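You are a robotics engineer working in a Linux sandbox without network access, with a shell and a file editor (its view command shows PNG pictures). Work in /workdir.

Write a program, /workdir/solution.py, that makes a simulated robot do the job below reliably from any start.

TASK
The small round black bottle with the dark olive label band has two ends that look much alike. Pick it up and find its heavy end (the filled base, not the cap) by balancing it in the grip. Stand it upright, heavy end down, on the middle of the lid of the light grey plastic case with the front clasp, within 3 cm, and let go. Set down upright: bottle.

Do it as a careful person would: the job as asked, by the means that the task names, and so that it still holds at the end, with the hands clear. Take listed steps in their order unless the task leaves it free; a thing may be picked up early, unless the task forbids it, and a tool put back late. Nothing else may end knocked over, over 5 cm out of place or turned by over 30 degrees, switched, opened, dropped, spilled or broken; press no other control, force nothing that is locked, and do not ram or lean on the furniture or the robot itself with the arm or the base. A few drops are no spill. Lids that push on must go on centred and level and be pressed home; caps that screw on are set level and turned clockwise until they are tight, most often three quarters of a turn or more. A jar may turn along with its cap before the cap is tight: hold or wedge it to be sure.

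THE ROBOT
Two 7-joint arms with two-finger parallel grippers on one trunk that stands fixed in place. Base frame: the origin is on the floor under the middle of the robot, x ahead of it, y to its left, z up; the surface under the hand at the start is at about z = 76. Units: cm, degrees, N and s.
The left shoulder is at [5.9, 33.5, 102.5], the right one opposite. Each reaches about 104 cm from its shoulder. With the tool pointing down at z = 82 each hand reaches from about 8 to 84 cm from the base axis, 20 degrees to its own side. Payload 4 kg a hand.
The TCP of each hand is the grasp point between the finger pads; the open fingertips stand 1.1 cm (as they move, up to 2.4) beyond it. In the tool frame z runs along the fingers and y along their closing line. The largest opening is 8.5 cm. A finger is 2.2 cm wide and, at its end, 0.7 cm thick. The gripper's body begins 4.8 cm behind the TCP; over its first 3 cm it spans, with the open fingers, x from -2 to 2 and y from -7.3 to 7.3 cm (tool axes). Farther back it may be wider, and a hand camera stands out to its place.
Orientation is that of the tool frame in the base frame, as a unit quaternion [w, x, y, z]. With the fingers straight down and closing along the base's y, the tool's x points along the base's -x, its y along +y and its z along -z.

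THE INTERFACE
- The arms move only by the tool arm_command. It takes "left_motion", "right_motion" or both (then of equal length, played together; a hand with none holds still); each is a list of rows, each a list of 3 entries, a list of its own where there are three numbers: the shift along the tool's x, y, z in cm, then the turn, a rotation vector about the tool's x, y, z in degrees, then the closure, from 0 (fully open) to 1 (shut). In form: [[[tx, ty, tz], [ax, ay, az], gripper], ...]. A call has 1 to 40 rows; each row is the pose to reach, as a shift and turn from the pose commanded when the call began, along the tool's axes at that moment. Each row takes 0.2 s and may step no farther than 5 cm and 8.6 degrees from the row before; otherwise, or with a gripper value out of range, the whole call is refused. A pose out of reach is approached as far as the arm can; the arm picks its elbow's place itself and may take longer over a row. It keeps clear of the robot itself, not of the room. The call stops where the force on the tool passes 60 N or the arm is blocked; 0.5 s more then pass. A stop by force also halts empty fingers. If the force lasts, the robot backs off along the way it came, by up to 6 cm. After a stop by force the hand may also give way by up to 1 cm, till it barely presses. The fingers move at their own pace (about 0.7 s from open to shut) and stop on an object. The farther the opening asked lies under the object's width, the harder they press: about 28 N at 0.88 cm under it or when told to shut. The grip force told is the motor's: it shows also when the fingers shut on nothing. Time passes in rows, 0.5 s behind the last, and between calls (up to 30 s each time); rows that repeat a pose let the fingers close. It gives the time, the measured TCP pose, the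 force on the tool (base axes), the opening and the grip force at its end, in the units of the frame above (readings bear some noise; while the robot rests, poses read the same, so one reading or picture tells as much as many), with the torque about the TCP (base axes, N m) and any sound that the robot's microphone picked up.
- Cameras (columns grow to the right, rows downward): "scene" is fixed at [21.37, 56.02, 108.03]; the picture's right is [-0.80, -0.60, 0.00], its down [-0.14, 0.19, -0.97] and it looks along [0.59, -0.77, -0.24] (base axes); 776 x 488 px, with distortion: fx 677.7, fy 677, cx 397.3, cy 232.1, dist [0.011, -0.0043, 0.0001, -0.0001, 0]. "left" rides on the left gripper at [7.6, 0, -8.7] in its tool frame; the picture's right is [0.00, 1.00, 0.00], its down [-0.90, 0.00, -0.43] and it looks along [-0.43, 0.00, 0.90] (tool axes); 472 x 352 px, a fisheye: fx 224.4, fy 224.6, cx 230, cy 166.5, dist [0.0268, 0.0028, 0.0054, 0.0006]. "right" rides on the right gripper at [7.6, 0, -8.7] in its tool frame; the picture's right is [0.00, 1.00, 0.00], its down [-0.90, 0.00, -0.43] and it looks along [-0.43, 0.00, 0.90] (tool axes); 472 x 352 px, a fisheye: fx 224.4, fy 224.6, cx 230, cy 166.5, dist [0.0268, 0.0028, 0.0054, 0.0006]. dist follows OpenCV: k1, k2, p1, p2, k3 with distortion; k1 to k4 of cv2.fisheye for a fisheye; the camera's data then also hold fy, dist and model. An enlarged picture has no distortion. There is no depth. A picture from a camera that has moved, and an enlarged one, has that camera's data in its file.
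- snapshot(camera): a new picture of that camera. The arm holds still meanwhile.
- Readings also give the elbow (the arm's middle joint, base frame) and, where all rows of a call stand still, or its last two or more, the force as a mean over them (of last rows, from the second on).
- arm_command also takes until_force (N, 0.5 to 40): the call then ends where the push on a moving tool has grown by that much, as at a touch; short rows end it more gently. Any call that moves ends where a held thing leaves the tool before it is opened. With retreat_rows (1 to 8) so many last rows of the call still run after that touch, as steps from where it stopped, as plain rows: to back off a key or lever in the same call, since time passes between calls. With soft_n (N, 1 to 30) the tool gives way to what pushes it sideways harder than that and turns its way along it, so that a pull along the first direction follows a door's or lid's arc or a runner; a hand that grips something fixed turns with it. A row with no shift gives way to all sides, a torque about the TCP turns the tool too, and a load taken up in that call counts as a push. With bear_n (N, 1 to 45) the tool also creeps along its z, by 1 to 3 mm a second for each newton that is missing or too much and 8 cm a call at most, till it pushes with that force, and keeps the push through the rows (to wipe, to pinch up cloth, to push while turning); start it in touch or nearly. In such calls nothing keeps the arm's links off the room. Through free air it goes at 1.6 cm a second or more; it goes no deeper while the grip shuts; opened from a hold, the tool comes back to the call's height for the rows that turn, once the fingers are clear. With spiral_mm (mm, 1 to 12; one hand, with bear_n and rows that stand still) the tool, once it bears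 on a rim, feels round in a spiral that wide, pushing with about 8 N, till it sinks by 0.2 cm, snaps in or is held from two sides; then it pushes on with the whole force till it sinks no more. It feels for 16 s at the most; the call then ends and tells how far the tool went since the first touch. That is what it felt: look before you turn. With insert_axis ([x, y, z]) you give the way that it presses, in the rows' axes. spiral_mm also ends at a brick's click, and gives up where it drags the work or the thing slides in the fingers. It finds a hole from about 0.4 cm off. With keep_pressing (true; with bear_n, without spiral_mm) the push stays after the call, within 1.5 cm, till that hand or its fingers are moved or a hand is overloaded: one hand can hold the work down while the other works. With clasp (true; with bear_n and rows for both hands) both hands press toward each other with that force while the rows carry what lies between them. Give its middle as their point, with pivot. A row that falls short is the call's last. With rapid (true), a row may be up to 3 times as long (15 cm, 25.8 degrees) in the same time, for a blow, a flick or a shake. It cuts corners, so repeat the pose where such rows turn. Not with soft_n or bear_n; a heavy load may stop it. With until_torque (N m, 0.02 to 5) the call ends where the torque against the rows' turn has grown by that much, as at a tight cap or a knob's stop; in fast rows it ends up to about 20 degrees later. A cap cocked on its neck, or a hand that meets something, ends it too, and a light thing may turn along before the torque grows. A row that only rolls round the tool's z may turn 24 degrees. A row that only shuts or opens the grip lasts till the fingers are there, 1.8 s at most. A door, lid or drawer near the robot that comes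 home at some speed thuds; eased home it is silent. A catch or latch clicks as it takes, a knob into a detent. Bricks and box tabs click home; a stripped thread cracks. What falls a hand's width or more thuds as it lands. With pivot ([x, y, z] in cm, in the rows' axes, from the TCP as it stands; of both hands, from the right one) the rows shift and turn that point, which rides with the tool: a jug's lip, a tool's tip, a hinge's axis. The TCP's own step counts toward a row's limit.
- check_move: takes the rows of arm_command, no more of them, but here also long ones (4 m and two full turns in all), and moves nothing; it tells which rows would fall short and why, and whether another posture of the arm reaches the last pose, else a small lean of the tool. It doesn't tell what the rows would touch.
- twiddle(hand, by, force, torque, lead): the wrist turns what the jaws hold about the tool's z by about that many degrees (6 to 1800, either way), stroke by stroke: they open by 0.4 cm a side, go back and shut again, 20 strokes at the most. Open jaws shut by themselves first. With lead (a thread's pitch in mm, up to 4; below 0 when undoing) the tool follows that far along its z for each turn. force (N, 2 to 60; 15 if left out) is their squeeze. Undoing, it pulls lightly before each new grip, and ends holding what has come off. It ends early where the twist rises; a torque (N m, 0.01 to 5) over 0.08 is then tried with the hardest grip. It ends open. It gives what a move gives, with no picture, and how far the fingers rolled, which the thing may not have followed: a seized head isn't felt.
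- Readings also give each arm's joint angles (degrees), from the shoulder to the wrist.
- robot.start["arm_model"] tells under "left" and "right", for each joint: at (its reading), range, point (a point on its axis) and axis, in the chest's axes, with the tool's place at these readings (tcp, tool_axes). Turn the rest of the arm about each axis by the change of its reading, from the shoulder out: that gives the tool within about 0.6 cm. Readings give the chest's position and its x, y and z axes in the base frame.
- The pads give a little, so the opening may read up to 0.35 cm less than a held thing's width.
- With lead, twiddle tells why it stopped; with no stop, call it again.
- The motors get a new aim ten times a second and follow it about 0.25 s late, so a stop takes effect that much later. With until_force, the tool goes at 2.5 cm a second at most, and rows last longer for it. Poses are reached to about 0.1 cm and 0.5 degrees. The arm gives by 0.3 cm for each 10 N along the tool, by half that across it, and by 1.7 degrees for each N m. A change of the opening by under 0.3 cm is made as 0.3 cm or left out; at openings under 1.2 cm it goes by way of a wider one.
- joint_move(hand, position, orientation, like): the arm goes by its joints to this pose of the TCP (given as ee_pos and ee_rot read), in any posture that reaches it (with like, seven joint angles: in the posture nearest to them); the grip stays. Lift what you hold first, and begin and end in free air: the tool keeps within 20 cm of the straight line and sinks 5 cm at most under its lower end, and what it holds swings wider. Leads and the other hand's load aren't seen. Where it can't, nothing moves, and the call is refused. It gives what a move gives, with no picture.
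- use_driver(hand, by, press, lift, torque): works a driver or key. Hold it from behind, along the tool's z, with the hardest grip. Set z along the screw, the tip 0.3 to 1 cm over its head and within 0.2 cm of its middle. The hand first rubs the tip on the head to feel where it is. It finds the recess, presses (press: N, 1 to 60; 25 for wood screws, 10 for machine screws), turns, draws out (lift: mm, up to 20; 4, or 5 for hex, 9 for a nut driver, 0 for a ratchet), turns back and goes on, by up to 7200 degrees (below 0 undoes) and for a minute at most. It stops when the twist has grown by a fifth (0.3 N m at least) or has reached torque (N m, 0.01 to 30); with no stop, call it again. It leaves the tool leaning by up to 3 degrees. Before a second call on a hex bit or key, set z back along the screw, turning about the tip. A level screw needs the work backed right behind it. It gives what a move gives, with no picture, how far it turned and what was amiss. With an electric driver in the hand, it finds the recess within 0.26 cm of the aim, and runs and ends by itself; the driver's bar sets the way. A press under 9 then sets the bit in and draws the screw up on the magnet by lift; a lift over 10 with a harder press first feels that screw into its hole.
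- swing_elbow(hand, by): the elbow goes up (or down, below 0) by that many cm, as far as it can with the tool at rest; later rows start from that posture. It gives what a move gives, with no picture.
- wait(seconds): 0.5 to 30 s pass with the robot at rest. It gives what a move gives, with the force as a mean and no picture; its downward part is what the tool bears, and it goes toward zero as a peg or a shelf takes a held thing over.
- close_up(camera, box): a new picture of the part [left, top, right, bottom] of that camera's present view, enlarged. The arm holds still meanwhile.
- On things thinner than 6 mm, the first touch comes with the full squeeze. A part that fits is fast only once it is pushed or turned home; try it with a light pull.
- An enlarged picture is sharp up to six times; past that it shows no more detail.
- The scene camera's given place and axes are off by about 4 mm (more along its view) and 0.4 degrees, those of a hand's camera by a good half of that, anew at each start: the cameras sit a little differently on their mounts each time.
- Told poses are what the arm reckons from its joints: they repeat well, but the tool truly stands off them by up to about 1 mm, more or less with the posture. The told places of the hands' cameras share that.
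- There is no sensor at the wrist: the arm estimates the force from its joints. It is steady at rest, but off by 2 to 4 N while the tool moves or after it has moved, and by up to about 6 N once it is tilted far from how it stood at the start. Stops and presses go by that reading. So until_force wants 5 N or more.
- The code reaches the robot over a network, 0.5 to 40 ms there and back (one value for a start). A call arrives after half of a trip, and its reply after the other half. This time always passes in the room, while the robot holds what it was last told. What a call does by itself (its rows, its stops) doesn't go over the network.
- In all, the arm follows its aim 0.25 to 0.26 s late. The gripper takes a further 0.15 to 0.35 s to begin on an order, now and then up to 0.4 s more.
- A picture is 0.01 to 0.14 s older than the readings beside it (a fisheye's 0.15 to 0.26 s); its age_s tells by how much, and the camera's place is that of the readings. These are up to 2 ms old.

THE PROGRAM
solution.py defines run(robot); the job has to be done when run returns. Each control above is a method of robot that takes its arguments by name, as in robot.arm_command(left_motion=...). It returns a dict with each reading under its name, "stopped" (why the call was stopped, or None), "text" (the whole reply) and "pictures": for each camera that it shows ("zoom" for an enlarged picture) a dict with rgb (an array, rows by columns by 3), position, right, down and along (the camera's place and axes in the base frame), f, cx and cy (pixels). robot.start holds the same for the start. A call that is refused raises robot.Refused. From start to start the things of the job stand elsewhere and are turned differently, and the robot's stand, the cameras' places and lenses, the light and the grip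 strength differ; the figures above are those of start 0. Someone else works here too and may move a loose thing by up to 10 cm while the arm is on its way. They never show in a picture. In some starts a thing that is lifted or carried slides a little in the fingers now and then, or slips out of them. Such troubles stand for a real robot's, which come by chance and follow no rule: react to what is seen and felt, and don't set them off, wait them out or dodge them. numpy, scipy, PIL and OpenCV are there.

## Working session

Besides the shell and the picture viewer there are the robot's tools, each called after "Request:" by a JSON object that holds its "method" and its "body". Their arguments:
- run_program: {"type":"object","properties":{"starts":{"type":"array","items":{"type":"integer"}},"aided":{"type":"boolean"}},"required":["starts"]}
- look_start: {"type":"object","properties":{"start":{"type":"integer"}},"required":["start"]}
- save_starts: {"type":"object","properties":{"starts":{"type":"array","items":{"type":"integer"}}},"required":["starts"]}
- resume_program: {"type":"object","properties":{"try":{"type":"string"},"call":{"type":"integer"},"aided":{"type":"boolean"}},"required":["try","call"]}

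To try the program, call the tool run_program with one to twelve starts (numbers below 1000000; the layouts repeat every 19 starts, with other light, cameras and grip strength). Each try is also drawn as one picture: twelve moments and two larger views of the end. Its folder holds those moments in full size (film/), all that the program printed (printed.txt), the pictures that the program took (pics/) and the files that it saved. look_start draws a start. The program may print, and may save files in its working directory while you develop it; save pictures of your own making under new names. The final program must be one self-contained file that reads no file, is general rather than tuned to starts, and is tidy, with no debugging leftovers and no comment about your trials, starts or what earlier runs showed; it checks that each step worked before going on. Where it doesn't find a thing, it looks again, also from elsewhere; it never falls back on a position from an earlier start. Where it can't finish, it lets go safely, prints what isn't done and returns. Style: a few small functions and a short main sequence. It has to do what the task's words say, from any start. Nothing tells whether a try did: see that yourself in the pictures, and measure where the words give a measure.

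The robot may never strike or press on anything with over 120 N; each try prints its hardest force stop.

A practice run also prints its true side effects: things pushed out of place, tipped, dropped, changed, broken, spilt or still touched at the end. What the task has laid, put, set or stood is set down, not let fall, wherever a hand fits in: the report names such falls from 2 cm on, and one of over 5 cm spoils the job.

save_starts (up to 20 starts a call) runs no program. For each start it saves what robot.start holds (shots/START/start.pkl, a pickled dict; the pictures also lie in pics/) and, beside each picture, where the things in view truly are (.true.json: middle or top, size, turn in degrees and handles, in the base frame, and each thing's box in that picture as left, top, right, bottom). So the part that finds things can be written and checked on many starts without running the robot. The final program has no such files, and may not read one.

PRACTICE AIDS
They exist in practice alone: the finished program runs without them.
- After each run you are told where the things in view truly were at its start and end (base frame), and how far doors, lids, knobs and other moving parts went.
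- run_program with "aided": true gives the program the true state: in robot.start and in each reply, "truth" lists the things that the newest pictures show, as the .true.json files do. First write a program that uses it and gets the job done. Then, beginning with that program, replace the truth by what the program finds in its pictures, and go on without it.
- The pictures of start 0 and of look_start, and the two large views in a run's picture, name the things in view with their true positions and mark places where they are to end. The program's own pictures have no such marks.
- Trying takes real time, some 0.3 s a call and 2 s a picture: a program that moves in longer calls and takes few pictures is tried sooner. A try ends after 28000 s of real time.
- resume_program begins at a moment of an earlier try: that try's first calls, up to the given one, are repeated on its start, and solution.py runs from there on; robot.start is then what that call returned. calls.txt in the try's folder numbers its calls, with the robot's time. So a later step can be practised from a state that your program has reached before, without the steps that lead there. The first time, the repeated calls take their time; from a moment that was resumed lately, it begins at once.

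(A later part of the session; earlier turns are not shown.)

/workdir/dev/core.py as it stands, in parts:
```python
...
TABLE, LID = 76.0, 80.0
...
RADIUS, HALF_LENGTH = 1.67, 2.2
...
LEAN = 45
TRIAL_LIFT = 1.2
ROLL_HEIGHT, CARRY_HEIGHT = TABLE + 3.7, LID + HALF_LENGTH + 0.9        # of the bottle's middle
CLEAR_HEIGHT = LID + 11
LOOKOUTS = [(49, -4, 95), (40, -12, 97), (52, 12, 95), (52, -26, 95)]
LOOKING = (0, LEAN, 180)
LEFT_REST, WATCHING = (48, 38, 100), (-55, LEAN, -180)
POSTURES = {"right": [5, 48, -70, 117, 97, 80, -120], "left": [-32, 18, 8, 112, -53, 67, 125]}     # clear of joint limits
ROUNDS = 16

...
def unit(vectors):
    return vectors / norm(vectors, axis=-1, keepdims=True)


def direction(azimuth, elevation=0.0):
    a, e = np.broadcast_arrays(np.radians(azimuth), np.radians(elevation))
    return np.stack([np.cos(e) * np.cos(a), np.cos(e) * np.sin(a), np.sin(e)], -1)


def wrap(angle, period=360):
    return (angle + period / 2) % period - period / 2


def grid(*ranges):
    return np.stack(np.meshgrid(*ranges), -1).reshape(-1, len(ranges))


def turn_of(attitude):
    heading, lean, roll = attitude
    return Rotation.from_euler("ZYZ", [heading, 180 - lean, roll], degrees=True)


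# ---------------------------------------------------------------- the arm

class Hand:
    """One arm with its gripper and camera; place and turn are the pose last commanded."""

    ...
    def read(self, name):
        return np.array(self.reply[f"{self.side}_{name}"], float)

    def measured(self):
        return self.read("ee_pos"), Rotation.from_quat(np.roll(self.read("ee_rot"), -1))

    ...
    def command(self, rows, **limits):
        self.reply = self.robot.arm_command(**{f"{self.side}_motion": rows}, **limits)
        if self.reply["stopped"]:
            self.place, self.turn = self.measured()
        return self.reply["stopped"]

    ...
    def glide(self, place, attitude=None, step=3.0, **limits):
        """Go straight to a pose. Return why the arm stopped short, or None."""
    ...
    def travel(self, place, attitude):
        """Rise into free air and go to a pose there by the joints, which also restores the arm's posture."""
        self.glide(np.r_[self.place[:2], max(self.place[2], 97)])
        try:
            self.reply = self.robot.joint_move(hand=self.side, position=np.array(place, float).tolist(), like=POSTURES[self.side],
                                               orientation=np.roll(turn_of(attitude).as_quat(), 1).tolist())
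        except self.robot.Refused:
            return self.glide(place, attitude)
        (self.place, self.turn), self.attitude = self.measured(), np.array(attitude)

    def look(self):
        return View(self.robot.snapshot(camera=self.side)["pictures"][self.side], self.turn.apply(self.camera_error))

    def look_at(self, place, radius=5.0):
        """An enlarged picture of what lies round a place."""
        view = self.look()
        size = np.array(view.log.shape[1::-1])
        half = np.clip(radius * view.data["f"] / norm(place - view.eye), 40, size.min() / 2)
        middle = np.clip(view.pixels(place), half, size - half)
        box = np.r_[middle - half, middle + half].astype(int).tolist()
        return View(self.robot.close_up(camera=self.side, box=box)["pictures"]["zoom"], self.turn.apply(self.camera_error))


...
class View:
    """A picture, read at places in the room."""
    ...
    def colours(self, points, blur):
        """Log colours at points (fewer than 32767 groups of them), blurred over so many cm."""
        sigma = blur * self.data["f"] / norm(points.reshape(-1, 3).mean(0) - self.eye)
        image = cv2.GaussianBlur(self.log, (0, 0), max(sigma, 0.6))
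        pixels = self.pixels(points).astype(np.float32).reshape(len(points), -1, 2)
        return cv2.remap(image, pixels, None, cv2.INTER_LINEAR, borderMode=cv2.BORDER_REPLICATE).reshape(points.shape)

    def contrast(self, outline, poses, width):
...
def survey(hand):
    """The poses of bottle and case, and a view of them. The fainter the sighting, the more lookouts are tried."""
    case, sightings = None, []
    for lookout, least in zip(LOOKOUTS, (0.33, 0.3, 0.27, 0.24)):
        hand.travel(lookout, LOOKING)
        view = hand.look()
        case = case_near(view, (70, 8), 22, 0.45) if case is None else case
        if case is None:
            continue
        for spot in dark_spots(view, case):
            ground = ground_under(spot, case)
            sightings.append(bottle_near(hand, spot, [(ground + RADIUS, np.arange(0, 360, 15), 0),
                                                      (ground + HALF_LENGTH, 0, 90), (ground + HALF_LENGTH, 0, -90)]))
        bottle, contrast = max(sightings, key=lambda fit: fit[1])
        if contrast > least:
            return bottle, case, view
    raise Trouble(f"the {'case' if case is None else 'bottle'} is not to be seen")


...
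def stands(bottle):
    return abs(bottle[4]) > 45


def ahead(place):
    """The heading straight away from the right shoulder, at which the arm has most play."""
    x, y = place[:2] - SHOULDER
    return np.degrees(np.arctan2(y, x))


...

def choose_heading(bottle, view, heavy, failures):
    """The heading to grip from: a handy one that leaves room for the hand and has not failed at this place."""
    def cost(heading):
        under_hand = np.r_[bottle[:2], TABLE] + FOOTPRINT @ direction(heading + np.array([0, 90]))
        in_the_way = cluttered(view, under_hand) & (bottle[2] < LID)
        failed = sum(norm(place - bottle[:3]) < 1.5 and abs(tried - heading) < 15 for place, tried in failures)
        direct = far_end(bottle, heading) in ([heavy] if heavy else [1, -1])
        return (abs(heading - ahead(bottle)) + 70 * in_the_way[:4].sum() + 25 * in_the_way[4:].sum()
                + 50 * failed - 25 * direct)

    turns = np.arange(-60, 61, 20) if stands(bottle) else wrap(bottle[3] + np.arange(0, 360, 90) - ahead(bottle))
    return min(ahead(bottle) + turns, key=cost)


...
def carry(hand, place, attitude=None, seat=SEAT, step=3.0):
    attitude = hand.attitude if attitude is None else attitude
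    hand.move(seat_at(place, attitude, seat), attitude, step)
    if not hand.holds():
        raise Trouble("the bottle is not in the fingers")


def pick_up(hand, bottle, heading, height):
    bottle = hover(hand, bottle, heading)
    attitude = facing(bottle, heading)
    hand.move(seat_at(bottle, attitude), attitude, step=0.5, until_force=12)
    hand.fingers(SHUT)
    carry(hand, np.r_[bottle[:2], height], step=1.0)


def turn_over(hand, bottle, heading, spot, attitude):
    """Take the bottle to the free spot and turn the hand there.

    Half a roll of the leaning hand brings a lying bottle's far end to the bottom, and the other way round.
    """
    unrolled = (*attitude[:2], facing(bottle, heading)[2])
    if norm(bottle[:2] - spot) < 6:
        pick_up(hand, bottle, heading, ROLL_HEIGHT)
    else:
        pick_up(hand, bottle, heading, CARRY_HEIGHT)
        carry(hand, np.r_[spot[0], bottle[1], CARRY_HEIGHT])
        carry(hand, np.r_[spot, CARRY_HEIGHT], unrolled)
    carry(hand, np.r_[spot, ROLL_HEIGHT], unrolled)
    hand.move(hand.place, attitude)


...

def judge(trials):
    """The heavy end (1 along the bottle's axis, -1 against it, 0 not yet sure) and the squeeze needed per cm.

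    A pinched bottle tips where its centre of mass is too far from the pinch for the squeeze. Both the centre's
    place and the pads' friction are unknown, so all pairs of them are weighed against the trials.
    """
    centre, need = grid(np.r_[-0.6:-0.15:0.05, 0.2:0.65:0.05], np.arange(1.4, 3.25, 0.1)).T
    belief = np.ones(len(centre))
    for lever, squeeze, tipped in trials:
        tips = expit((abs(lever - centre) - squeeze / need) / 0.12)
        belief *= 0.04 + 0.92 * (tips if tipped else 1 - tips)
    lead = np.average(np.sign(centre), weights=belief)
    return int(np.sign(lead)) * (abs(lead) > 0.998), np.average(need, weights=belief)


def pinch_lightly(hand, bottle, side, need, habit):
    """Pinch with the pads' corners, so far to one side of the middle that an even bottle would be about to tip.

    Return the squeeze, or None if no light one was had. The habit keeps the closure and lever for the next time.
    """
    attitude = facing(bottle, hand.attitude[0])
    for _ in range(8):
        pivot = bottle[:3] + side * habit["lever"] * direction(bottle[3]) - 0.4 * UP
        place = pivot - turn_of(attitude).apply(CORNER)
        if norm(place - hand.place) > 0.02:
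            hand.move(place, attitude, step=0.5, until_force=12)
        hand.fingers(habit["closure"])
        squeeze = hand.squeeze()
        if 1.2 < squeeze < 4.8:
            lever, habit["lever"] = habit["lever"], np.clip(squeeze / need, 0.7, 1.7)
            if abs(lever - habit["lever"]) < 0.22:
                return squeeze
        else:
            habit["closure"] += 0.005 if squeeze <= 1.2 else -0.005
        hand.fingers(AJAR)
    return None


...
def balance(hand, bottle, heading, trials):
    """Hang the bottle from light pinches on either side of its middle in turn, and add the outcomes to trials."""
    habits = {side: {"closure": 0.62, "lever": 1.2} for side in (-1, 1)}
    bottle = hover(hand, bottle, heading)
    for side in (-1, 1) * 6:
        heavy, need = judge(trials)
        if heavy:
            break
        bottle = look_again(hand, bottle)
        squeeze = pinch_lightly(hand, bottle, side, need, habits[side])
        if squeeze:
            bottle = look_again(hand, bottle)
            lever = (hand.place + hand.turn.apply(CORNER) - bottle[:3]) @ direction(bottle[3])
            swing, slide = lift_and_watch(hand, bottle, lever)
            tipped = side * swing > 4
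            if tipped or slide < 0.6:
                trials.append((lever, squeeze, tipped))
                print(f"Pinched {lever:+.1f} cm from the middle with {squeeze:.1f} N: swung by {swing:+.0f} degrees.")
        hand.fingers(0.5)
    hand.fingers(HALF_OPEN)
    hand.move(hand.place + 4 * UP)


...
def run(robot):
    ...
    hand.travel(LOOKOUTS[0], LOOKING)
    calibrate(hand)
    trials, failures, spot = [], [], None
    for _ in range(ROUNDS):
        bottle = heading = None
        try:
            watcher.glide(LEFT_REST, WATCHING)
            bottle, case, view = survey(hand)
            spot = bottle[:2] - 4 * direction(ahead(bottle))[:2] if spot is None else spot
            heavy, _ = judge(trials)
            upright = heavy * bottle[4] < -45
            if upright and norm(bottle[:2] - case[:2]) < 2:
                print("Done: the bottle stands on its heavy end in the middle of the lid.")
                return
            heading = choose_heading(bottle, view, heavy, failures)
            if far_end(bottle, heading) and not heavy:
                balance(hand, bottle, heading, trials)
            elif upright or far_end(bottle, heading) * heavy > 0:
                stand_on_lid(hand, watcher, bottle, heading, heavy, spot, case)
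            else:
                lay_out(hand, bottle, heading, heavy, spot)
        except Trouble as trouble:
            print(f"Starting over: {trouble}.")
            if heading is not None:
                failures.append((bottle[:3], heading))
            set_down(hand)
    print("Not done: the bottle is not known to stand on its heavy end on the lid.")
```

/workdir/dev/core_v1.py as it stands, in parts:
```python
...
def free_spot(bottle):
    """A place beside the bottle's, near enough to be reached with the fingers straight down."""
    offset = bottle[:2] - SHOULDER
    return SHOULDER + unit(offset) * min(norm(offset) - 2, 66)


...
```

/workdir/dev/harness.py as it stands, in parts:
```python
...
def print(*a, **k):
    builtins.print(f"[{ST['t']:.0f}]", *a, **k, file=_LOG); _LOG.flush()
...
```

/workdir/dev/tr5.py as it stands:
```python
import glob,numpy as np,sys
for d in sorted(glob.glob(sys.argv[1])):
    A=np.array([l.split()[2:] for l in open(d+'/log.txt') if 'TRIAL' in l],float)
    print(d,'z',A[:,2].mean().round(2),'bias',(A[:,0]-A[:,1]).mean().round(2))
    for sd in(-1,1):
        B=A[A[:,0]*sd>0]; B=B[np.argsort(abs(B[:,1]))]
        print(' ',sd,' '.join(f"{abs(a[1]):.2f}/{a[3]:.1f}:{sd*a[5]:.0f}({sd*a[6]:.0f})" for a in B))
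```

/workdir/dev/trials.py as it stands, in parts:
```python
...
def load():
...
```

```bash
cd /workdir; python dev/tr5.py 'runs/031*'; grep -l Traceback runs/031*/log.txt
```

```text
runs/031_start36 z -0.29 bias 0.02
  -1 0.99/2.2:16(15) 1.25/1.7:15(13) 1.48/1.9:24(18) 1.50/2.8:20(18) 1.60/3.0:21(19) 1.67/2.9:22(17) 1.82/3.7:22(18) 1.99/3.6:22(17)
  1 0.93/1.5:-2(3) 1.09/1.5:15(15) 1.45/1.6:18(18) 1.45/4.2:0(0) 1.50/3.6:0(0) 1.68/3.8:-2(0) 1.68/3.9:-3(0) 1.94/3.7:-2(1)
runs/031_start37 z -0.45 bias 0.0
  -1 1.03/1.5:10(10) 1.17/2.8:21(17) 1.48/2.8:21(18) 1.51/1.5:21(18) 1.63/2.7:18(17) 1.68/2.6:21(17) 1.80/2.7:16(19) 2.08/3.1:18(17)
  1 0.98/1.9:6(5) 1.20/1.5:6(7) 1.43/1.5:16(18) 1.49/1.2:15(13) 1.63/1.1:12(10) 1.67/3.5:4(5) 1.86/3.3:10(8) 1.92/2.1:18(17)
runs/031_start41 z -0.37 bias -0.07
  -1 0.92/1.8:12(11) 1.13/1.7:6(5) 1.32/1.9:6(5) 1.40/2.5:21(18) 1.49/2.8:20(17) 1.61/3.2:20(19) 1.75/3.5:2(1) 1.99/3.3:21(17)
  1 0.99/1.7:0(0) 1.23/1.8:3(4) 1.47/2.1:0(3) 1.49/4.1:0(0) 1.69/4.1:2(0) 1.76/2.7:-2(0) 1.86/3.8:-2(0) 2.05/3.1:18(18)
runs/031_start51 z -0.46 bias -0.04
  -1 1.00/1.5:15(10) 1.11/2.5:21(18) 1.38/1.8:24(18) 1.46/2.0:22(17) 1.58/2.6:21(19) 1.65/3.0:20(19) 1.72/2.0:6(5) 1.94/2.8:8(7)
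  1 0.90/1.4:0(1) 1.22/3.8:0(0) 1.42/1.2:16(17) 1.52/3.5:3(0) 1.64/3.8:3(5) 1.74/3.5:3(3) 1.83/2.2:18(18) 2.03/1.8:16(16)
runs/031_start53 z -0.34 bias -0.09
  -1 0.94/1.9:26(23) 1.10/1.4:20(18) 1.32/1.7:-0(-0) 1.47/2.7:24(18) 1.48/2.5:4(4) 1.68/2.2:22(18) 1.79/1.5:21(17) 1.95/2.6:22(18)
  1 1.04/1.3:3(7) 1.29/1.5:20(18) 1.50/3.8:0(0) 1.51/1.7:18(18) 1.73/3.2:14(13) 1.82/3.7:3(2) 1.91/3.4:2(1) 2.15/3.5:20(18)
```

```bash
cd /workdir; cat > dev/tr6.py <<'E'
import sys; sys.path.insert(0,'dev')
from trials import *
from scipy.optimize import minimize
def loadall():
    R={d:a for d,a in load().items() if d>='runs/020'}
    for d in sorted(glob.glob('runs/031*')):
        A=np.array([l.split()[2:] for l in open(d+'/log.txt') if 'TRIAL' in l],float); R[d]=A[:,[0,3,5]]
    return R
R=loadall()
z=np.linspace(-3,3,31); w=np.exp(-z*z/2); w/=w.sum()
def ll(p,thr=4,post=False):
    c,s,e1,e0,r0,k,sig=p; s=abs(s); e1=abs(e1); e0=abs(e0); tot=0; P=[]
    for a in R.values():
        tp=np.sign(a[:,0])*a[:,2]>thr
        t=expit((abs(a[:,0,None]-c)-(r0+k*(a[:,1,None]-2.5))*np.exp(sig*z))/s); t=e0+(1-e0-e1)*t
        L=np.prod(np.where(tp[:,None],t,1-t),0)*w; tot+=np.log(L.sum()); P.append(L@np.exp(sig*z)/L.sum())
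    return np.round(P,2) if post else -tot
if __name__=='__main__':
  for thr in (4,5,7):
    r=minimize(ll,[.35,.15,.03,.02,1.2,.5,.15],args=(thr,),method='Nelder-Mead',options=dict(maxiter=4000)); print(thr,r.x.round(2),round(r.fun,1),sum(map(len,R.values())))
  print(ll(r.x,7,True))
E
python dev/tr6.py
```

```text
4 [ 0.44  0.18  0.02 -0.    1.07  0.66  0.21] 86.6 288
5 [0.46 0.19 0.03 0.   1.08 0.69 0.18] 89.3 288
7 [0.48 0.19 0.09 0.   1.14 0.7  0.15] 102.5 288
[0.96 1.12 0.9  1.07 1.1  0.99 0.92 1.01 0.95 0.92 1.   0.99 1.07 1.01
 0.93 1.03 1.13 1.25 1.1  0.96 1.1  0.97 0.91 1.07 1.   0.85]
```

```bash
cd /workdir; cat > dev/tr7.py <<'E'
import sys; sys.path.insert(0,'dev')
from tr6 import *
from core import grid
z1=np.linspace(-3,3,15); Z=grid(z1,z1); W=np.exp(-(Z**2).sum(1)/2); W/=W.sum()
def ll2(p,sc):
    c,s,e1,r0,k,sig=p; s=abs(s); e1=abs(e1); tot=0
    for a in R.values():
        tp=np.sign(a[:,0])*a[:,2]>4
        t=(1-e1)*expit((abs(a[:,0,None]-c-sc*Z[:,1])-(r0+k*(a[:,1,None]-2.5))*np.exp(sig*Z[:,0]))/s)
        tot+=np.log(np.prod(np.where(tp[:,None],t,1-t),0)@W)
    return -tot
for sc in (0,.08,.15,.22):
    r=minimize(ll2,[.44,.18,.02,1.07,.66,.2],args=(sc,),method='Nelder-Mead',options=dict(maxiter=1500,xatol=.01,fatol=.02)); print(sc,r.x.round(2),round(r.fun,1))
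def mk(h,needs,s,e,cs):
    C,N=grid(np.r_[-cs,cs], needs).T
    def upd(b,l,sq,tp):
        t=expit((abs(l-C)-(sq-h)/N)/s); return b*(e+(1-2*e)*(t if tp else 1-t))
    return C,N,upd,h
def sim(model,thr,lo,minlev,maxlev,n=8000,sc=.12):
    C,N,upd,h=model; rng=np.random.default_rng(0); bad=0; cnt=[]
    for _ in range(n):
        c=rng.normal(.44,sc); f=np.exp(rng.normal(0,.21))
        base={sd:rng.uniform(1.3,3.6) for sd in(-1,1)}
        b=np.ones(len(C))
        for k in range(80):
            sd=(-1,1)[k%2]
            sq=base[sd]+rng.normal(0,.35)
            if sq<lo: base[sd]+=1.7; sq+=1.7
            l=sd*np.clip((sq-h)/np.average(N,weights=b),minlev,maxlev)+rng.normal(0,.12)
            tp=rng.random()<.98*expit((abs(l-c)-.66*(sq-.88)*f)/.17)
            b=upd(b,l,sq,tp); b/=b.sum(); o=np.log(b[C>0].sum()/b[C<0].sum())
            if abs(o)>thr: bad+=o<0; break
        cnt.append(k+1)
    return bad/n,round(np.mean(cnt),1),np.percentile(cnt,[90,99]),np.mean(np.array(cnt)==80)
old=mk(0,np.arange(1.4,3.25,.1),.12,.04,np.arange(.2,.65,.05)); new=mk(.9,np.geomspace(.9,2.5,20),.18,.03,np.arange(.2,.65,.05))
print('old',sim(old,6.9,1.2,.7,1.7))
for thr,mn,mx in ((6.9,.7,1.7),(8.5,.7,1.7),(8.5,.55,1.8)): print('new',thr,mn,mx,sim(new,thr,1.2,mn,mx))
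for d,a in R.items():
    C,N,upd,h=new; b=np.ones(len(C)); o=[]
    for l,s,w in a: b=upd(b,l,s,np.sign(l)*w>4); o.append(np.log(b[C>0].sum()/b[C<0].sum()))
    print(d[5:].replace('_start','/'),f"{min(o):.1f} {o[-1]/len(o):.2f}",end='; ')
E
python dev/tr7.py
```

```text
0 [0.44 0.18 0.02 1.07 0.66 0.21] 86.6
0.08 [0.46 0.17 0.02 1.07 0.66 0.21] 87.0
0.15 [0.51 0.19 0.02 1.07 0.7  0.22] 88.1
0.22 [0.59 0.22 0.02 1.06 0.76 0.26] 89.4
old (np.float64(0.0045), np.float64(8.1), array([13., 37.]), np.float64(0.002))
new 6.9 0.7 1.7 (np.float64(0.00025), np.float64(9.3), array([15., 35.]), np.float64(0.002))
new 8.5 0.7 1.7 (np.float64(0.00025), np.float64(11.6), array([18., 43.]), np.float64(0.002875))
new 8.5 0.55 1.8 (np.float64(0.00025), np.float64(11.0), array([17.  , 37.01]), np.float64(0.001875))
020/36 1.2 0.65; 020/37 -1.2 0.75; 020/40 1.3 1.37; 020/41 -0.8 0.55; 021/42 -0.8 1.13; 021/43 0.5 1.05; 021/45 -1.1 0.98; 021/46 1.7 0.80; 021/47 -0.4 0.82; 021/48 1.4 1.15; 021/49 1.5 1.08; 028/50 1.2 1.29; 028/51 -1.3 0.46; 028/52 0.6 0.77; 028/53 -3.6 0.54; 028/54 1.2 1.08; 028/55 1.2 0.53; 029/41 1.5 0.65; 029/51 1.1 0.67; 029/53 1.2 0.84; 029/55 1.1 0.80; 031/36 0.1 0.74; 031/37 -0.6 0.01; 031/41 0.3 0.79; 031/51 0.1 0.49; 031/53 -1.7 0.24; 
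```

```bash
cd /workdir/dev; cp core.py core_v2.py; python - <<'E'
s=open('core.py').read()
def rep(a,b,n=1):
    global s
    assert s.count(a)>=1,a
    if n: assert s.count(a)==n,(a,s.count(a))
    s=s.replace(a,b)
rep('''TRIAL_LIFT = 1.2
''','''PINCH_LIFT = 1.2
BEARING = 0.9                                   # the part of a squeeze that only bears the bottle's weight
''')
rep('TRIAL_LIFT','PINCH_LIFT',0)
rep('''CLEAR_HEIGHT = LID + 11
''','''CLEAR_HEIGHT = LID + 11
WORK_AREA = (70, 8), 22                         # its middle, and how far it spans to each side
''')
rep('case_near(view, (70, 8), 22, 0.45)','case_near(view, *WORK_AREA, 0.45)')
rep('''POSTURES = {"right": [5, 48, -70, 117, 97, 80, -120], "left": [-32, 18, 8, 112, -53, 67, 125]}     # clear of joint limits
''','''POSTURES = {"right": [5, 48, -70, 117, 97, 80, -120],                   # joint angles well clear of their limits
            "left": [-32, 18, 8, 112, -53, 67, 125]}
''')
rep('''        try:
            self.reply = self.robot.joint_move(hand=self.side, position=np.array(place, float).tolist(), like=POSTURES[self.side],
                                               orientation=np.roll(turn_of(attitude).as_quat(), 1).tolist())
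        except self.robot.Refused:
            return self.glide(place, attitude)
        (self.place, self.turn), self.attitude = self.measured(), np.array(attitude)
''','''        pose = {"position": list(place), "orientation": np.roll(turn_of(attitude).as_quat(), 1).tolist()}
        try:
            self.reply = self.robot.joint_move(hand=self.side, like=POSTURES[self.side], **pose)
        except self.robot.Refused:
            self.glide(place, attitude)
        else:
            (self.place, self.turn), self.attitude = self.measured(), np.array(attitude)
''')
rep('''    def look(self):
        return View(self.robot.snapshot(camera=self.side)["pictures"][self.side], self.turn.apply(self.camera_error))
''','''    def look(self):
        picture = self.robot.snapshot(camera=self.side)["pictures"][self.side]
        return View(picture, self.turn.apply(self.camera_error))
''')
rep('''        return View(self.robot.close_up(camera=self.side, box=box)["pictures"]["zoom"], self.turn.apply(self.camera_error))
''','''        picture = self.robot.close_up(camera=self.side, box=box)["pictures"]["zoom"]
        return View(picture, self.turn.apply(self.camera_error))
''')
rep('''        return cv2.remap(image, pixels, None, cv2.INTER_LINEAR, borderMode=cv2.BORDER_REPLICATE).reshape(points.shape)
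''','''        colours = cv2.remap(image, pixels, None, cv2.INTER_LINEAR, borderMode=cv2.BORDER_REPLICATE)
        return colours.reshape(points.shape)
''')
a=s.index('def judge(trials):'); b=s.index('def pinch_lightly')
s=s[:a]+'''def judge(pinches):
    """The heavy end (1 along the bottle's axis, -1 against it, 0 not yet sure) and the squeeze needed per cm.

    A pinched bottle tips where its centre of mass is too far from the pinch for the squeeze. Both the centre's
    place and the pads' friction are unknown, so all pairs of them are weighed against what each pinch did.
    """
    offsets = np.linspace(0.2, 0.6, 9)
    centre, need = grid(np.r_[-offsets, offsets], np.geomspace(0.9, 2.5, 20)).T
    belief = np.ones(len(centre))
    for lever, squeeze, tipped in pinches:
        tips = expit((abs(lever - centre) - (squeeze - BEARING) / need) / 0.18)
        belief *= 0.03 + 0.94 * (tips if tipped else 1 - tips)
    lead = np.average(np.sign(centre), weights=belief)
    return int(np.sign(lead)) * (abs(lead) > 0.9995), np.average(need, weights=belief)


'''+s[b:]
rep('np.clip(squeeze / need, 0.7, 1.7)','np.clip((squeeze - BEARING) / need, 0.6, 1.8)')
rep('and add the outcomes to trials."""','and note what each one did."""')
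rep('trials','pinches',0)
rep('''        except Trouble as trouble:''','''        except (Trouble, robot.Refused) as trouble:''')
rep('''    print("Not done: the bottle is not known to stand on its heavy end on the lid.")''','''    undone = "the bottle" if judge(pinches)[0] else "the heavy end is not found, and the bottle"
    print(f"Not done: {undone} is not seen to stand upright in the middle of the lid.")''')
open('core.py','w').write(s)
E
awk 'length>118{print FILENAME": "FNR": "length}' core.py; grep -n -i -E "trial|start" core.py; python -m pyflakes core.py 2>&1 | head
cat > x10.py <<'E'
# stand-in for a moved thing: the program is told a wrong place once
judge = lambda pinches: (1, 1.5)
_sv2, _case2 = survey, case_near
def survey(hand):
    bottle, case, view = _sv2(hand); n = ST["n"] = ST.get("n", 0) + 1
    rng = ST.setdefault("rng", np.random.default_rng(int(hand.robot.start["right_ee_pos"][0] * 100)))
    if n == 1:
        ST["home"] = bottle[:2].copy(); bottle = bottle + np.r_[rng.uniform(2, 5) * direction(rng.uniform(100, 260)), 0, 0]; print("FAKE bottle", bottle)
    if n == 2:
        case = case + np.r_[9.5 * direction(rng.uniform(0, 360)), 0]; print("FAKE case", case); ST["looks"] = 0
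    return bottle, case, view
def case_near(view, place, span, least):
    o = _case2(view, place, span, least)
    if span < 20 and ST["n"] == 2:
        ST["looks"] += 1
        if ST["looks"] == 1: ST["off"] = np.r_[ST["rng"].uniform(3, 9) * direction(ST["rng"].uniform(120, 330)), 0]
        print("FAKE look", ST["off"]); o = o + ST["off"]
    return o
E
cat core.py harness.py x10.py > ../solution.py
```

```text
71:        self.robot, self.side, self.reply = robot, side, robot.start
103:        start, goal = np.r_[self.place, self.attitude], np.r_[place, self.attitude if attitude is None else attitude]
104:        change = abs(goal - start)
106:        path = np.linspace(start, goal, count + 1)[[*range(1, count + 1), -1]]
558:            print(f"Starting over: {trouble}.")
python3.13: No module named pyflakes
```

Request:
{"method": "run_program", "body": {"starts": [50,52,54,55], "aided": true}}

```text
start 50: the program ran to its end; ended at 154 s after 160 calls; force stops 0; side effects: none; picture: runs/032_start50/film.png
truly, at the start (base frame, cm): flux bottle middle [68.1, -6.6, 77.6], turned -93.0 degrees; socket set case middle [72.2, 14.3, 78.0], turned -101.0 degrees; flux bottle cap middle [66.5, -6.5, 77.7], turned -93.0 degrees; desk display middle [77.0, -7.0, 81.0], turned -91.0 degrees
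truly, at the end (base frame, cm): flux bottle middle [72.5, 13.8, 82.0], turned 114.0 degrees; socket set case middle [72.2, 14.3, 78.0], turned -101.0 degrees; flux bottle cap middle [72.5, 13.8, 83.6], turned 114.0 degrees; desk display middle [77.0, -7.0, 81.0], turned -91.0 degrees; extension cord middle [87.0, -15.3, 76.4]
truly, parts that move: white dimmer knob turns from 0 (shut) to 300 (open) degrees: 0 at the start, 0 to 0 on the way, 0 at the end; wire stripper handle turns from 0 (shut) to 18 (open) degrees: 0 at the start, 0 to 0 on the way, 0 at the end; clamp strap slides from 2 (shut) to 0 (open) mm: 0.1 at the start, 0.1 to 0.1 on the way, 0.1 at the end; spinner wheel turns from 0 (shut) to 360 (open) degrees: -0 at the start, -0 to -0 on the way, -0 at the end; near clamp screw turns from 720 (shut) to 0 (open) degrees: 0 at the start, 0 to 0 on the way, 0 at the end; second plate screw turns from 1080 (shut) to 0 (open) degrees: 1080 at the start, 1080 to 1080 on the way, 1080 at the end; first plate screw turns from 1080 (shut) to 0 (open) degrees: 1080 at the start, 1080 to 1080 on the way, 1080 at the end; far clamp screw turns from 720 (shut) to 0 (open) degrees: 0 at the start, 0 to 0 on the way, 0 at the end

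start 52: the program ran to its end; ended at 157 s after 163 calls; force stops 0; side effects: none; picture: runs/032_start52/film.png
truly, at the start (base frame, cm): flux bottle middle [73.1, -11.6, 77.6], turned -93.0 degrees; socket set case middle [74.5, 10.5, 78.0], turned 10.0 degrees; flux bottle cap middle [71.5, -11.5, 77.7], turned -93.0 degrees; desk display middle [82.0, -12.0, 81.0], turned -91.0 degrees; loyalty card middle [92.4, 26.4, 76.0], turned -101.0 degrees; black patch cable middle [88.3, 49.1, 76.3]
truly, at the end (base frame, cm): flux bottle middle [74.6, 10.4, 82.0], turned 141.0 degrees; socket set case middle [74.5, 10.5, 78.0], turned 10.0 degrees; flux bottle cap middle [74.6, 10.4, 83.6], turned 141.0 degrees; desk display middle [82.0, -12.0, 81.0], turned -91.0 degrees
truly, parts that move: wire stripper handle turns from 0 (shut) to 18 (open) degrees: 0 at the start, 0 to 0 on the way, 0 at the end; white dimmer knob turns from 0 (shut) to 300 (open) degrees: 0 at the start, 0 to 0 on the way, 0 at the end; clamp strap slides from 2 (shut) to 0 (open) mm: 0.1 at the start, 0.1 to 0.1 on the way, 0.1 at the end; spinner wheel turns from 0 (shut) to 360 (open) degrees: -0 at the start, -0 to -0 on the way, -0 at the end; near clamp screw turns from 720 (shut) to 0 (open) degrees: 0 at the start, 0 to 0 on the way, 0 at the end; far clamp screw turns from 720 (shut) to 0 (open) degrees: 0 at the start, 0 to 0 on the way, 0 at the end; first plate screw turns from 1080 (shut) to 0 (open) degrees: 1080 at the start, 1080 to 1080 on the way, 1080 at the end

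start 54: the program ran to its end; ended at 153 s after 155 calls; force stops 0; side effects: none; picture: runs/032_start54/film.png
truly, at the start (base frame, cm): flux bottle middle [63.1, -16.6, 77.6], turned -93.0 degrees; socket set case middle [68.6, 4.4, 78.0], turned -81.0 degrees; flux bottle cap middle [61.5, -16.5, 77.7], turned -93.0 degrees; loyalty card middle [82.4, 21.4, 76.0], turned -101.0 degrees; desk display middle [72.0, -17.0, 81.0], turned -91.0 degrees; mounting screw middle [84.3, 4.7, 76.3], turned 6.0 degrees; screw bag middle [84.5, 3.9, 76.5], its own corners [[79.8, 2.5, 76.5], [85.9, -0.8, 76.4], [89.0, 5.1, 76.5], [83.1, 8.3, 76.6]], 100% lying open; white dimmer knob middle [89.2, 12.6, 81.4], turned to 0.0 degrees (shut 0.0, open 300.0); mounting screw middle [84.7, 3.7, 76.3], turned 13.0 degrees; white dimmer middle [89.2, 12.6, 79.3], turned -82.0 degrees; plastic vial middle [86.3, 30.8, 76.4], turned -86.0 degrees; mounting screw middle [85.2, 2.8, 76.2], turned 18.0 degrees; black patch cable middle [78.3, 44.1, 76.3]; white metal box middle [89.3, 11.8, 78.0], turned -82.0 degrees; first plate screw middle [89.8, 8.4, 80.6], turned to 1080.0 degrees (shut 1080.0, open 0.0); narrow screw tin lid middle [91.7, 26.6, 83.4], turned -90.0 degrees
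truly, at the end (base frame, cm): flux bottle middle [68.3, 3.8, 82.0], turned 127.0 degrees; socket set case middle [68.6, 4.4, 78.0], turned -81.0 degrees; flux bottle cap middle [68.3, 3.8, 83.6], turned 127.0 degrees; desk display middle [72.0, -17.0, 81.0], turned -91.0 degrees; black patch cable middle [78.3, 44.1, 76.3]; screw bag middle [84.5, 3.9, 76.5], its own corners [[79.8, 2.5, 76.5], [85.9, -0.8, 76.4], [89.0, 5.1, 76.5], [83.1, 8.3, 76.6]], 100% lying open; mounting screw middle [84.3, 4.7, 76.3], turned 6.0 degrees; mounting screw middle [84.7, 3.7, 76.3], turned 13.0 degrees; mounting screw middle [85.2, 2.8, 76.2], turned 18.0 degrees; extension cord middle [86.0, -11.7, 76.6]; extension cord middle [82.0, -25.3, 76.4]; near clamp screw middle [89.0, 5.8, 78.7], turned to 0.0 degrees (shut 720.0, open 0.0); long screwdriver middle [92.4, -2.0, 77.1], turned 67.0 degrees
truly, parts that move: white dimmer knob turns from 0 (shut) to 300 (open) degrees: 0 at the start, 0 to 0 on the way, 0 at the end; first plate screw turns from 1080 (shut) to 0 (open) degrees: 1080 at the start, 1080 to 1080 on the way, 1080 at the end; near clamp screw turns from 720 (shut) to 0 (open) degrees: 0 at the start, 0 to 0 on the way, 0 at the end; clamp strap slides from 2 (shut) to 0 (open) mm: 0.1 at the start, 0.1 to 0.1 on the way, 0.1 at the end; second plate screw turns from 1080 (shut) to 0 (open) degrees: 1080 at the start, 1080 to 1080 on the way, 1080 at the end; far clamp screw turns from 720 (shut) to 0 (open) degrees: 0 at the start, 0 to 0 on the way, 0 at the end

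start 55: the program ran to its end; ended at 129 s after 145 calls; force stops 0; side effects: none; picture: runs/032_start55/film.png
truly, at the start (base frame, cm): flux bottle middle [73.1, -6.6, 77.6], turned -93.0 degrees; socket set case middle [73.7, 15.5, 78.0], turned -85.0 degrees; flux bottle cap middle [71.5, -6.5, 77.7], turned -93.0 degrees; desk display middle [82.0, -7.0, 81.0], turned -91.0 degrees
truly, at the end (base frame, cm): flux bottle middle [69.2, -12.6, 77.7], turned -41.0 degrees; socket set case middle [73.7, 15.5, 78.0], turned -85.0 degrees; flux bottle cap middle [68.1, -13.8, 77.7], turned -42.0 degrees; desk display middle [82.0, -7.0, 81.0], turned -91.0 degrees; extension cord middle [92.0, -15.3, 76.4]; extension cord middle [96.0, -1.7, 76.6]; long screwdriver middle [102.4, 8.0, 77.1], turned 67.0 degrees; screw bag middle [94.5, 13.9, 76.5], its own corners [[89.8, 12.5, 76.5], [95.9, 9.2, 76.4], [99.0, 15.1, 76.5], [93.1, 18.3, 76.6]], 100% lying open; mounting screw middle [95.2, 12.8, 76.2], turned 18.0 degrees; mounting screw middle [94.7, 13.7, 76.3], turned 13.0 degrees; mounting screw middle [94.3, 14.7, 76.3], turned 6.0 degrees; loyalty card middle [92.4, 31.4, 76.0], turned -101.0 degrees; black patch cable middle [88.3, 54.1, 76.3]; string light bundle middle [94.6, -41.2, 78.2], turned -78.0 degrees; wire stripper handle middle [105.6, 2.1, 76.5], turned to 0.0 degrees (shut 0.0, open 18.0); near clamp screw middle [99.0, 15.8, 78.7], turned to 0.0 degrees (shut 720.0, open 0.0)
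truly, parts that move: wire stripper handle turns from 0 (shut) to 18 (open) degrees: 0 at the start, 0 to 0 on the way, 0 at the end; near clamp screw turns from 720 (shut) to 0 (open) degrees: 0 at the start, 0 to 0 on the way, 0 at the end; clamp strap slides from 2 (shut) to 0 (open) mm: 0.1 at the start, 0.1 to 0.1 on the way, 0.1 at the end; white dimmer knob turns from 0 (shut) to 300 (open) degrees: 0 at the start, 0 to 0 on the way, 0 at the end; spinner wheel turns from 0 (shut) to 360 (open) degrees: -0 at the start, -0 to -0 on the way, -0 at the end
```

```bash
cd /workdir; for d in runs/032_*; do echo "== $d"; grep -E "FAKE|Starting|Done|Not done|HEADING|SURVEY|check|REFUSED|Trace|stopped|>> [ls][at]" $d/log.txt | grep -v "changed by as much" | cut -c1-130 | tr -s ' '; done
```

```text
== runs/032_start50
[23] SURVEY [0.41 0.12 0.11 0.11 0.1 ] 5 truth [67.9 -6.58 77.64 -3. -1. ] err 0.22 1
[23] FAKE bottle [64.19 -6.89 77.67 -2.76 0. ]
[23] HEADING -3 bottle [64.19 -6.89 77.67 -2.76 0. ] heavy 1
[23] >> stand_on_lid
[33] Starting over: the bottle is no longer where it was.
[40] SURVEY [0.41 0.12 0.11 0.1 0.1 ] 5 truth [67.9 -6.58 77.64 -3. -1. ] err 0.22 1
[40] FAKE case [77.21 6.41 80. 79.69]
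[40] HEADING -3 bottle [68.08 -6.46 77.67 -2.8 0. ] heavy 1
[40] >> stand_on_lid
[69] FAKE look [-5.65 1.93 0. 0. ]
[73] FAKE look [-5.65 1.93 0. 0. ]
[95] SURVEY [0.57 0.55 0.15 0.13 0.1 ] 5 truth [ 63.7 16.1 78.2 -149. -90. ] err 0.22 0
[95] HEADING 41 bottle [ 63.86 16.26 78.2 5.91 -90. ] heavy 1
[95] >> stand_on_lid
[150] SURVEY [0.59 0.58 0.2 0.14 0.13] 5 truth [ 72.5 13.8 82.2 -156. -90. ] err 0.43 0
[150] Done: the bottle stands on its heavy end in the middle of the lid.
== runs/032_start52
[25] SURVEY [0.4 0.18 0.16 0.14 0.13] 5 truth [ 72.9 -11.58 77.64 -3. -1. ] err 0.07 2
[25] FAKE bottle [ 69.96 -9.66 77.67 355.41 0. ]
[25] HEADING -5 bottle [ 69.96 -9.66 77.67 355.41 0. ] heavy 1
[25] >> stand_on_lid
[35] Starting over: the bottle is no longer where it was.
[42] SURVEY [0.42 0.2 0.17 0.16 0.13] 5 truth [ 72.9 -11.58 77.64 -3. -1. ] err 0.05 2
[42] FAKE case [77.09 19.85 80. 8.91]
[42] HEADING -5 bottle [ 72.94 -11.6 77.67 355.17 0. ] heavy 1
[42] >> stand_on_lid
[69] FAKE look [-3.52 -4.56 0. 0. ]
[73] FAKE look [-3.52 -4.56 0. 0. ]
[103] SURVEY [0.43 0.21 0.21 0.2 0.16] 5 truth [ 71.1 5.7 82.2 -131. -90. ] err 0.10 0
[103] HEADING 31 bottle [ 71.2 5.67 82.2 7.43 -90. ] heavy 1
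[103] >> stand_on_lid
[153] SURVEY [0.59 0.59 0.57 0.21 0.13] 5 truth [ 74.6 10.4 82.2 -129. -90. ] err 0.09 0
[153] Done: the bottle stands on its heavy end in the middle of the lid.
== runs/032_start54
[23] SURVEY [0.47 0.13 0.12 0.12 0.08] 5 truth [ 62.9 -16.58 77.64 -3. -1. ] err 0.23 2
[23] FAKE bottle [ 59.11 -15.88 77.67 355.55 0. ]
[23] HEADING -4 bottle [ 59.11 -15.88 77.67 355.55 0. ] heavy 1
[23] >> stand_on_lid
[33] Starting over: the bottle is no longer where it was.
[40] SURVEY [0.46 0.14 0.13 0.11 0.09] 5 truth [ 62.9 -16.58 77.64 -3. -1. ] err 0.23 2
[40] FAKE case [78.4 1.97 80. 99.61]
[40] HEADING -5 bottle [ 63.12 -16.63 77.67 -4.55 0. ] heavy 1
[40] >> stand_on_lid
[69] FAKE look [-3.77 1.39 0. 0. ]
[73] FAKE look [-3.77 1.39 0. 0. ]
[100] SURVEY [0.67 0.19 0.15 0.13 0.12] 5 truth [ 64.4 5.2 82.2 -141. -90. ] err 0.41 0
[100] HEADING 33 bottle [ 64.79 5.32 82.2 4.32 -90. ] heavy 1
[100] >> stand_on_lid
[148] SURVEY [0.5 0.48 0.2 0.15 0.1 ] 5 truth [ 68.3 3.8 82.2 -143. -90. ] err 0.43 0
[148] Done: the bottle stands on its heavy end in the middle of the lid.
== runs/032_start55
[24] SURVEY [0.36 0.18 0.17 0.15 0.12] 5 truth [72.9 -6.58 77.64 -3. -1. ] err 0.16 1
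[24] FAKE bottle [70. -9.59 77.67 -3.85 0. ]
[24] HEADING -4 bottle [70. -9.59 77.67 -3.85 0. ] heavy 1
[24] >> stand_on_lid
[34] Starting over: the bottle is no longer where it was.
[41] SURVEY [0.37 0.17 0.16 0.16 0.08] 5 truth [72.9 -6.58 77.64 -3. -1. ] err 0.19 1
[41] FAKE case [78.59 7.58 80. 95.4 ]
[41] HEADING -3 bottle [72.92 -6.4 77.67 -3.42 0. ] heavy 1
[41] >> stand_on_lid
[63] stopped: ): the held thing left the tool; the commanded [71.94, -6.51, 84.14]
[63] Starting over: a move ended early (stopped in row 7 (right hand): the held thing left the tool; the commanded pose is now the
[72] SURVEY [0.39 0.17 0.16 0.15 0.12] 5 truth [73. -6.59 77.7 -4. 0. ] err 0.18 0
[72] HEADING -4 bottle [73.08 -6.43 77.67 -4.3 0. ] heavy 1
[72] >> stand_on_lid
[95] stopped: ): the held thing left the tool; the commanded [65.26, -6.27, 84.08]
[95] Starting over: a move ended early (stopped in row 4 (right hand): the held thing left the tool; the commanded pose is now the
[104] SURVEY [0.5 0.19 0.16 0.16 0.14] 5 truth [64.2 -7.31 77.7 4. 0. ] err 0.09 1
[104] HEADING 3 bottle [64.27 -7.26 77.67 3.12 0. ] heavy 1
[104] >> stand_on_lid
[127] stopped: ): the held thing left the tool; the commanded [65.51, -11.7, 80.7]
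[127] Starting over: a move ended early (stopped in row 4 (right hand): the held thing left the tool; the commanded pose is now th
[129] REFUSED arm_command row 1 steps farther than a row can; nothing moved
[129] Traceback (most recent call last):
 raise Trouble(f"a move ended early ({stopped})")
<run_path>.Trouble: a move ended early (stopped in row 4 (right hand): the held thing left the tool; the commanded pose is now the
Traceback (most recent call last):
```

```bash
cd /workdir; sed -n '/FAKE case/,$p' runs/032_start55/log.txt | grep -v -E "   far " | cut -c1-170 | tr -s ' ' | head -80
```

```text
[41] FAKE case [78.59 7.58 80. 95.4 ]
[41] HEADING -3 bottle [72.92 -6.4 77.67 -3.42 0. ] heavy 1
[41] >> stand_on_lid
[51] near [72.92 -6.4 ] -> [72.99 -6.54 77.67 -3.27 0. ] err [0.09 0.04 0.03 1.04] [0.64]
[56] near [72.99 -6.54] -> [72.96 -6.57 77.67 -3.03 0. ] err [0.06 0.01 0.03 1. ] [0.62]
[61] held [71.94 -6.51 78.73] tool [-0.09 0.02 1.45] [ 0.7 -0. 0.72] 3.28 34.9
[63] stopped: ): the held thing left the tool; the commanded [71.94, -6.51, 84.14]
[63] held [71.94 -6.51 84.14] tool [-3.79 0. 5.32] [0.71 0.02 0.7 ] 0.0 28.3
[63] Starting over: a move ended early (stopped in row 7 (right hand): the held thing left the tool; the commanded pose is now the measured one).
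[63] >> set_down
[72] case [73.98 15.91 80. 95.61] err [0.28 0.41] 0.58
[72] SURVEY [0.39 0.17 0.16 0.15 0.12] 5 truth [73. -6.59 77.7 -4. 0. ] err 0.18 0
[72] HEADING -4 bottle [73.08 -6.43 77.67 -4.3 0. ] heavy 1
[72] >> stand_on_lid
[83] near [73.08 -6.43] -> [73.11 -6.56 77.67 -4.15 0. ] err [ 0.11 0.03 -0.03 0.15] [0.65]
[87] near [73.11 -6.56] -> [73.09 -6.6 77.67 -5.05 0. ] err [ 0.09 -0.01 -0.03 1.05] [0.64]
[92] held [72.07 -6.44 78.59] tool [ 0.1 -0.03 1.36] [0.7 0. 0.72] 3.28 35.4
[94] held [72.06 -6.45 84.04] tool [-0. -0.03 1.34] [0.7 0. 0.72] 3.28 34.8
[95] stopped: ): the held thing left the tool; the commanded [65.26, -6.27, 84.08]
[95] held [65.26 -6.27 84.08] tool [-5.19 1.13 3.83] [ 0.7 -0.16 0.7 ] 0.0 28.0
[95] Starting over: a move ended early (stopped in row 4 (right hand): the held thing left the tool; the commanded pose is now the measured one).
[95] >> set_down
[104] case [74.16 15.99 80. 96.36] err [0.46 0.49] 0.58
[104] SURVEY [0.5 0.19 0.16 0.16 0.14] 5 truth [64.2 -7.31 77.7 4. 0. ] err 0.09 1
[104] HEADING 3 bottle [64.27 -7.26 77.67 3.12 0. ] heavy 1
[104] >> stand_on_lid
[113] near [64.27 -7.26] -> [64.28 -7.38 77.67 4.04 0. ] err [ 0.09 -0.07 -0.03 0.04] [0.6]
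[118] near [64.28 -7.38] -> [64.24 -7.37 77.67 3.52 0. ] err [ 0.05 -0.06 -0.03 0.48] [0.64]
[123] held [63.25 -7.44 78.65] tool [-0.01 -0.07 1.35] [0.69 0.01 0.72] 3.28 33.9
[124] held [63.27 -7.44 80.7 ] tool [-0.06 0.03 1.37] [0.69 0.01 0.72] 3.28 33.6
[126] held [ 65.41 -11.67 80.77] tool [0.03 0.02 1.4 ] [ 0.7 -0. 0.71] 3.28 34.3
[127] stopped: ): the held thing left the tool; the commanded [65.51, -11.7, 80.7]
[127] held [ 65.51 -11.7 80.7 ] tool [-2.43 0.19 3.67] [0.42 0.57 0.7 ] 0.0 12.7
[127] Starting over: a move ended early (stopped in row 4 (right hand): the held thing left the tool; the commanded pose is now the measured one).
[127] >> set_down
[129] REFUSED arm_command row 1 steps farther than a row can; nothing moved
[129] Traceback (most recent call last):
 File "solution.py", line 554, in run
 stand_on_lid(hand, watcher, bottle, heading, heavy, spot, case)
 ~~~~~~~~~~~~^^^^^^^^^^^^^^^^^^^^^^^^^^^^^^^^^^^^^^^^^^^^^^^^^^^
 File "solution.py", line 650, in g
 def g(*a): print(">>", n); return f(*a)
 ~^^^^
 File "solution.py", line 438, in stand_on_lid
 turn_over(hand, bottle, heading, spot, attitude)
 ~~~~~~~~~^^^^^^^^^^^^^^^^^^^^^^^^^^^^^^^^^^^^^^^
 File "solution.py", line 409, in turn_over
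 hand.move(hand.place, attitude)
 ~~~~~~~~~^^^^^^^^^^^^^^^^^^^^^^
 File "solution.py", line 122, in move
 raise Trouble(f"a move ended early ({stopped})")
<run_path>.Trouble: a move ended early (stopped in row 4 (right hand): the held thing left the tool; the commanded pose is now the measured one)

During handling of the above exception, another exception occurred:

Traceback (most recent call last):
 File "solution.py", line 658, in run
 scenario(robot); _run(robot)
 ~~~~^^^^^^^
 File "solution.py", line 561, in run
 set_down(hand)
 ~~~~~~~~^^^^^^
 File "solution.py", line 650, in g
 def g(*a): print(">>", n); return f(*a)
 ~^^^^
 File "solution.py", line 421, in set_down
 hand.glide(np.r_[hand.place[:2], max(hand.place[2], CLEAR_HEIGHT)], step=1.5)
 ~~~~~~~~~~^^^^^^^^^^^^^^^^^^^^^^^^^^^^^^^^^^^^^^^^^^^^^^^^^^^^^^^^^^^^^^^^^^^
 File "solution.py", line 113, in glide
 if self.command(rows, **limits):
 ~~~~~~~~~~~~^^^^^^^^^^^^^^^^
 File "solution.py", line 85, in command
 self.reply = self.robot.arm_command(**{f"{self.side}_motion": rows}, **limits)
 ~~~~~~~~~~~~~~~~~~~~~~^^^^^^^^^^^^^^^^^^^^^^^^^^^^^^^^^^^^^^^^^^^
 File "solution.py", line 576, in g
 try: o = f(**k)
 ~^^^^^
```

```bash
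cd /workdir/dev; python - <<'E'
s=open('core.py').read()
def rep(a,b,n=1):
    global s
    assert s.count(a)==n,(a,s.count(a))
    s=s.replace(a,b)
rep('''        self.reply = self.robot.arm_command(**{f"{self.side}_motion": rows}, **limits)
        if self.reply["stopped"]:
''','''        try:
            self.reply = self.robot.arm_command(**{f"{self.side}_motion": rows}, **limits)
        except self.robot.Refused as refusal:
            return f"refused: {refusal}"
        if self.reply["stopped"]:
''')
rep('''            if self.command(rows, **limits):
                self.attitude = min(part[:, 3:], key=lambda a: (self.turn.inv() * turn_of(a)).magnitude())
                return self.reply["stopped"]
''','''            stopped = self.command(rows, **limits)
            if stopped:
                self.attitude = attitude_of(self.turn, near=part[:, 3:].mean(0))
                return stopped
''')
rep('''    return Rotation.from_euler("ZYZ", [heading, 180 - lean, roll], degrees=True)
''','''    return Rotation.from_euler("ZYZ", [heading, 180 - lean, roll], degrees=True)


def attitude_of(turn, near):
    heading, tilt, roll = turn.as_euler("ZYZ", degrees=True)
    return near + wrap([heading, 180 - tilt, roll] - near)
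''')
rep('''    if norm(bottle[:2] - spot) < 6:
        pick_up(hand, bottle, heading, ROLL_HEIGHT)
    else:
        pick_up(hand, bottle, heading, CARRY_HEIGHT)
        carry(hand, np.r_[spot[0], bottle[1], CARRY_HEIGHT])
        carry(hand, np.r_[spot, CARRY_HEIGHT], unrolled)
''','''    if norm(bottle[:2] - spot) < 6:
        pick_up(hand, bottle, heading, ROLL_HEIGHT)
    else:
        height = CARRY_HEIGHT - (0 if stands(bottle) else HALF_LENGTH - RADIUS)
        pick_up(hand, bottle, heading, height)
        carry(hand, np.r_[spot[0], bottle[1], height])
        carry(hand, np.r_[spot, height], unrolled)
''')
rep('''def choose_heading(''','''def free_spot(spot, bottle, case):
    """The place for turning the bottle over: just short of where it first lay, and well away from the case."""
    away = (bottle[:2] - 4 * direction(ahead(bottle))[:2] if spot is None else spot) - case[:2]
    return case[:2] + max(norm(away), 17) * unit(away)


def choose_heading(''')
rep('''            spot = bottle[:2] - 4 * direction(ahead(bottle))[:2] if spot is None else spot
''','''            spot = free_spot(spot, bottle, case)
''')
open('core.py','w').write(s)
E
python - <<'E'
import sys; sys.path.insert(0,'/workdir/dev')
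from core import *
for a,n in (((30,45,100),(30,45,90)),((30,45,-0.5),(30,45,90)),((-55,45,-180),(-55,45,-180.)),((10,45,180.4),(10,45,180.))):
    print(attitude_of(turn_of(a),np.array(n,float)).round(2))
E
cat core.py harness.py x10.py > ../solution.py
```

```text
[ 30.  45. 100.]
[30.  45.  -0.5]
[ -55.   45. -180.]
[ 10.   45.  180.4]
```

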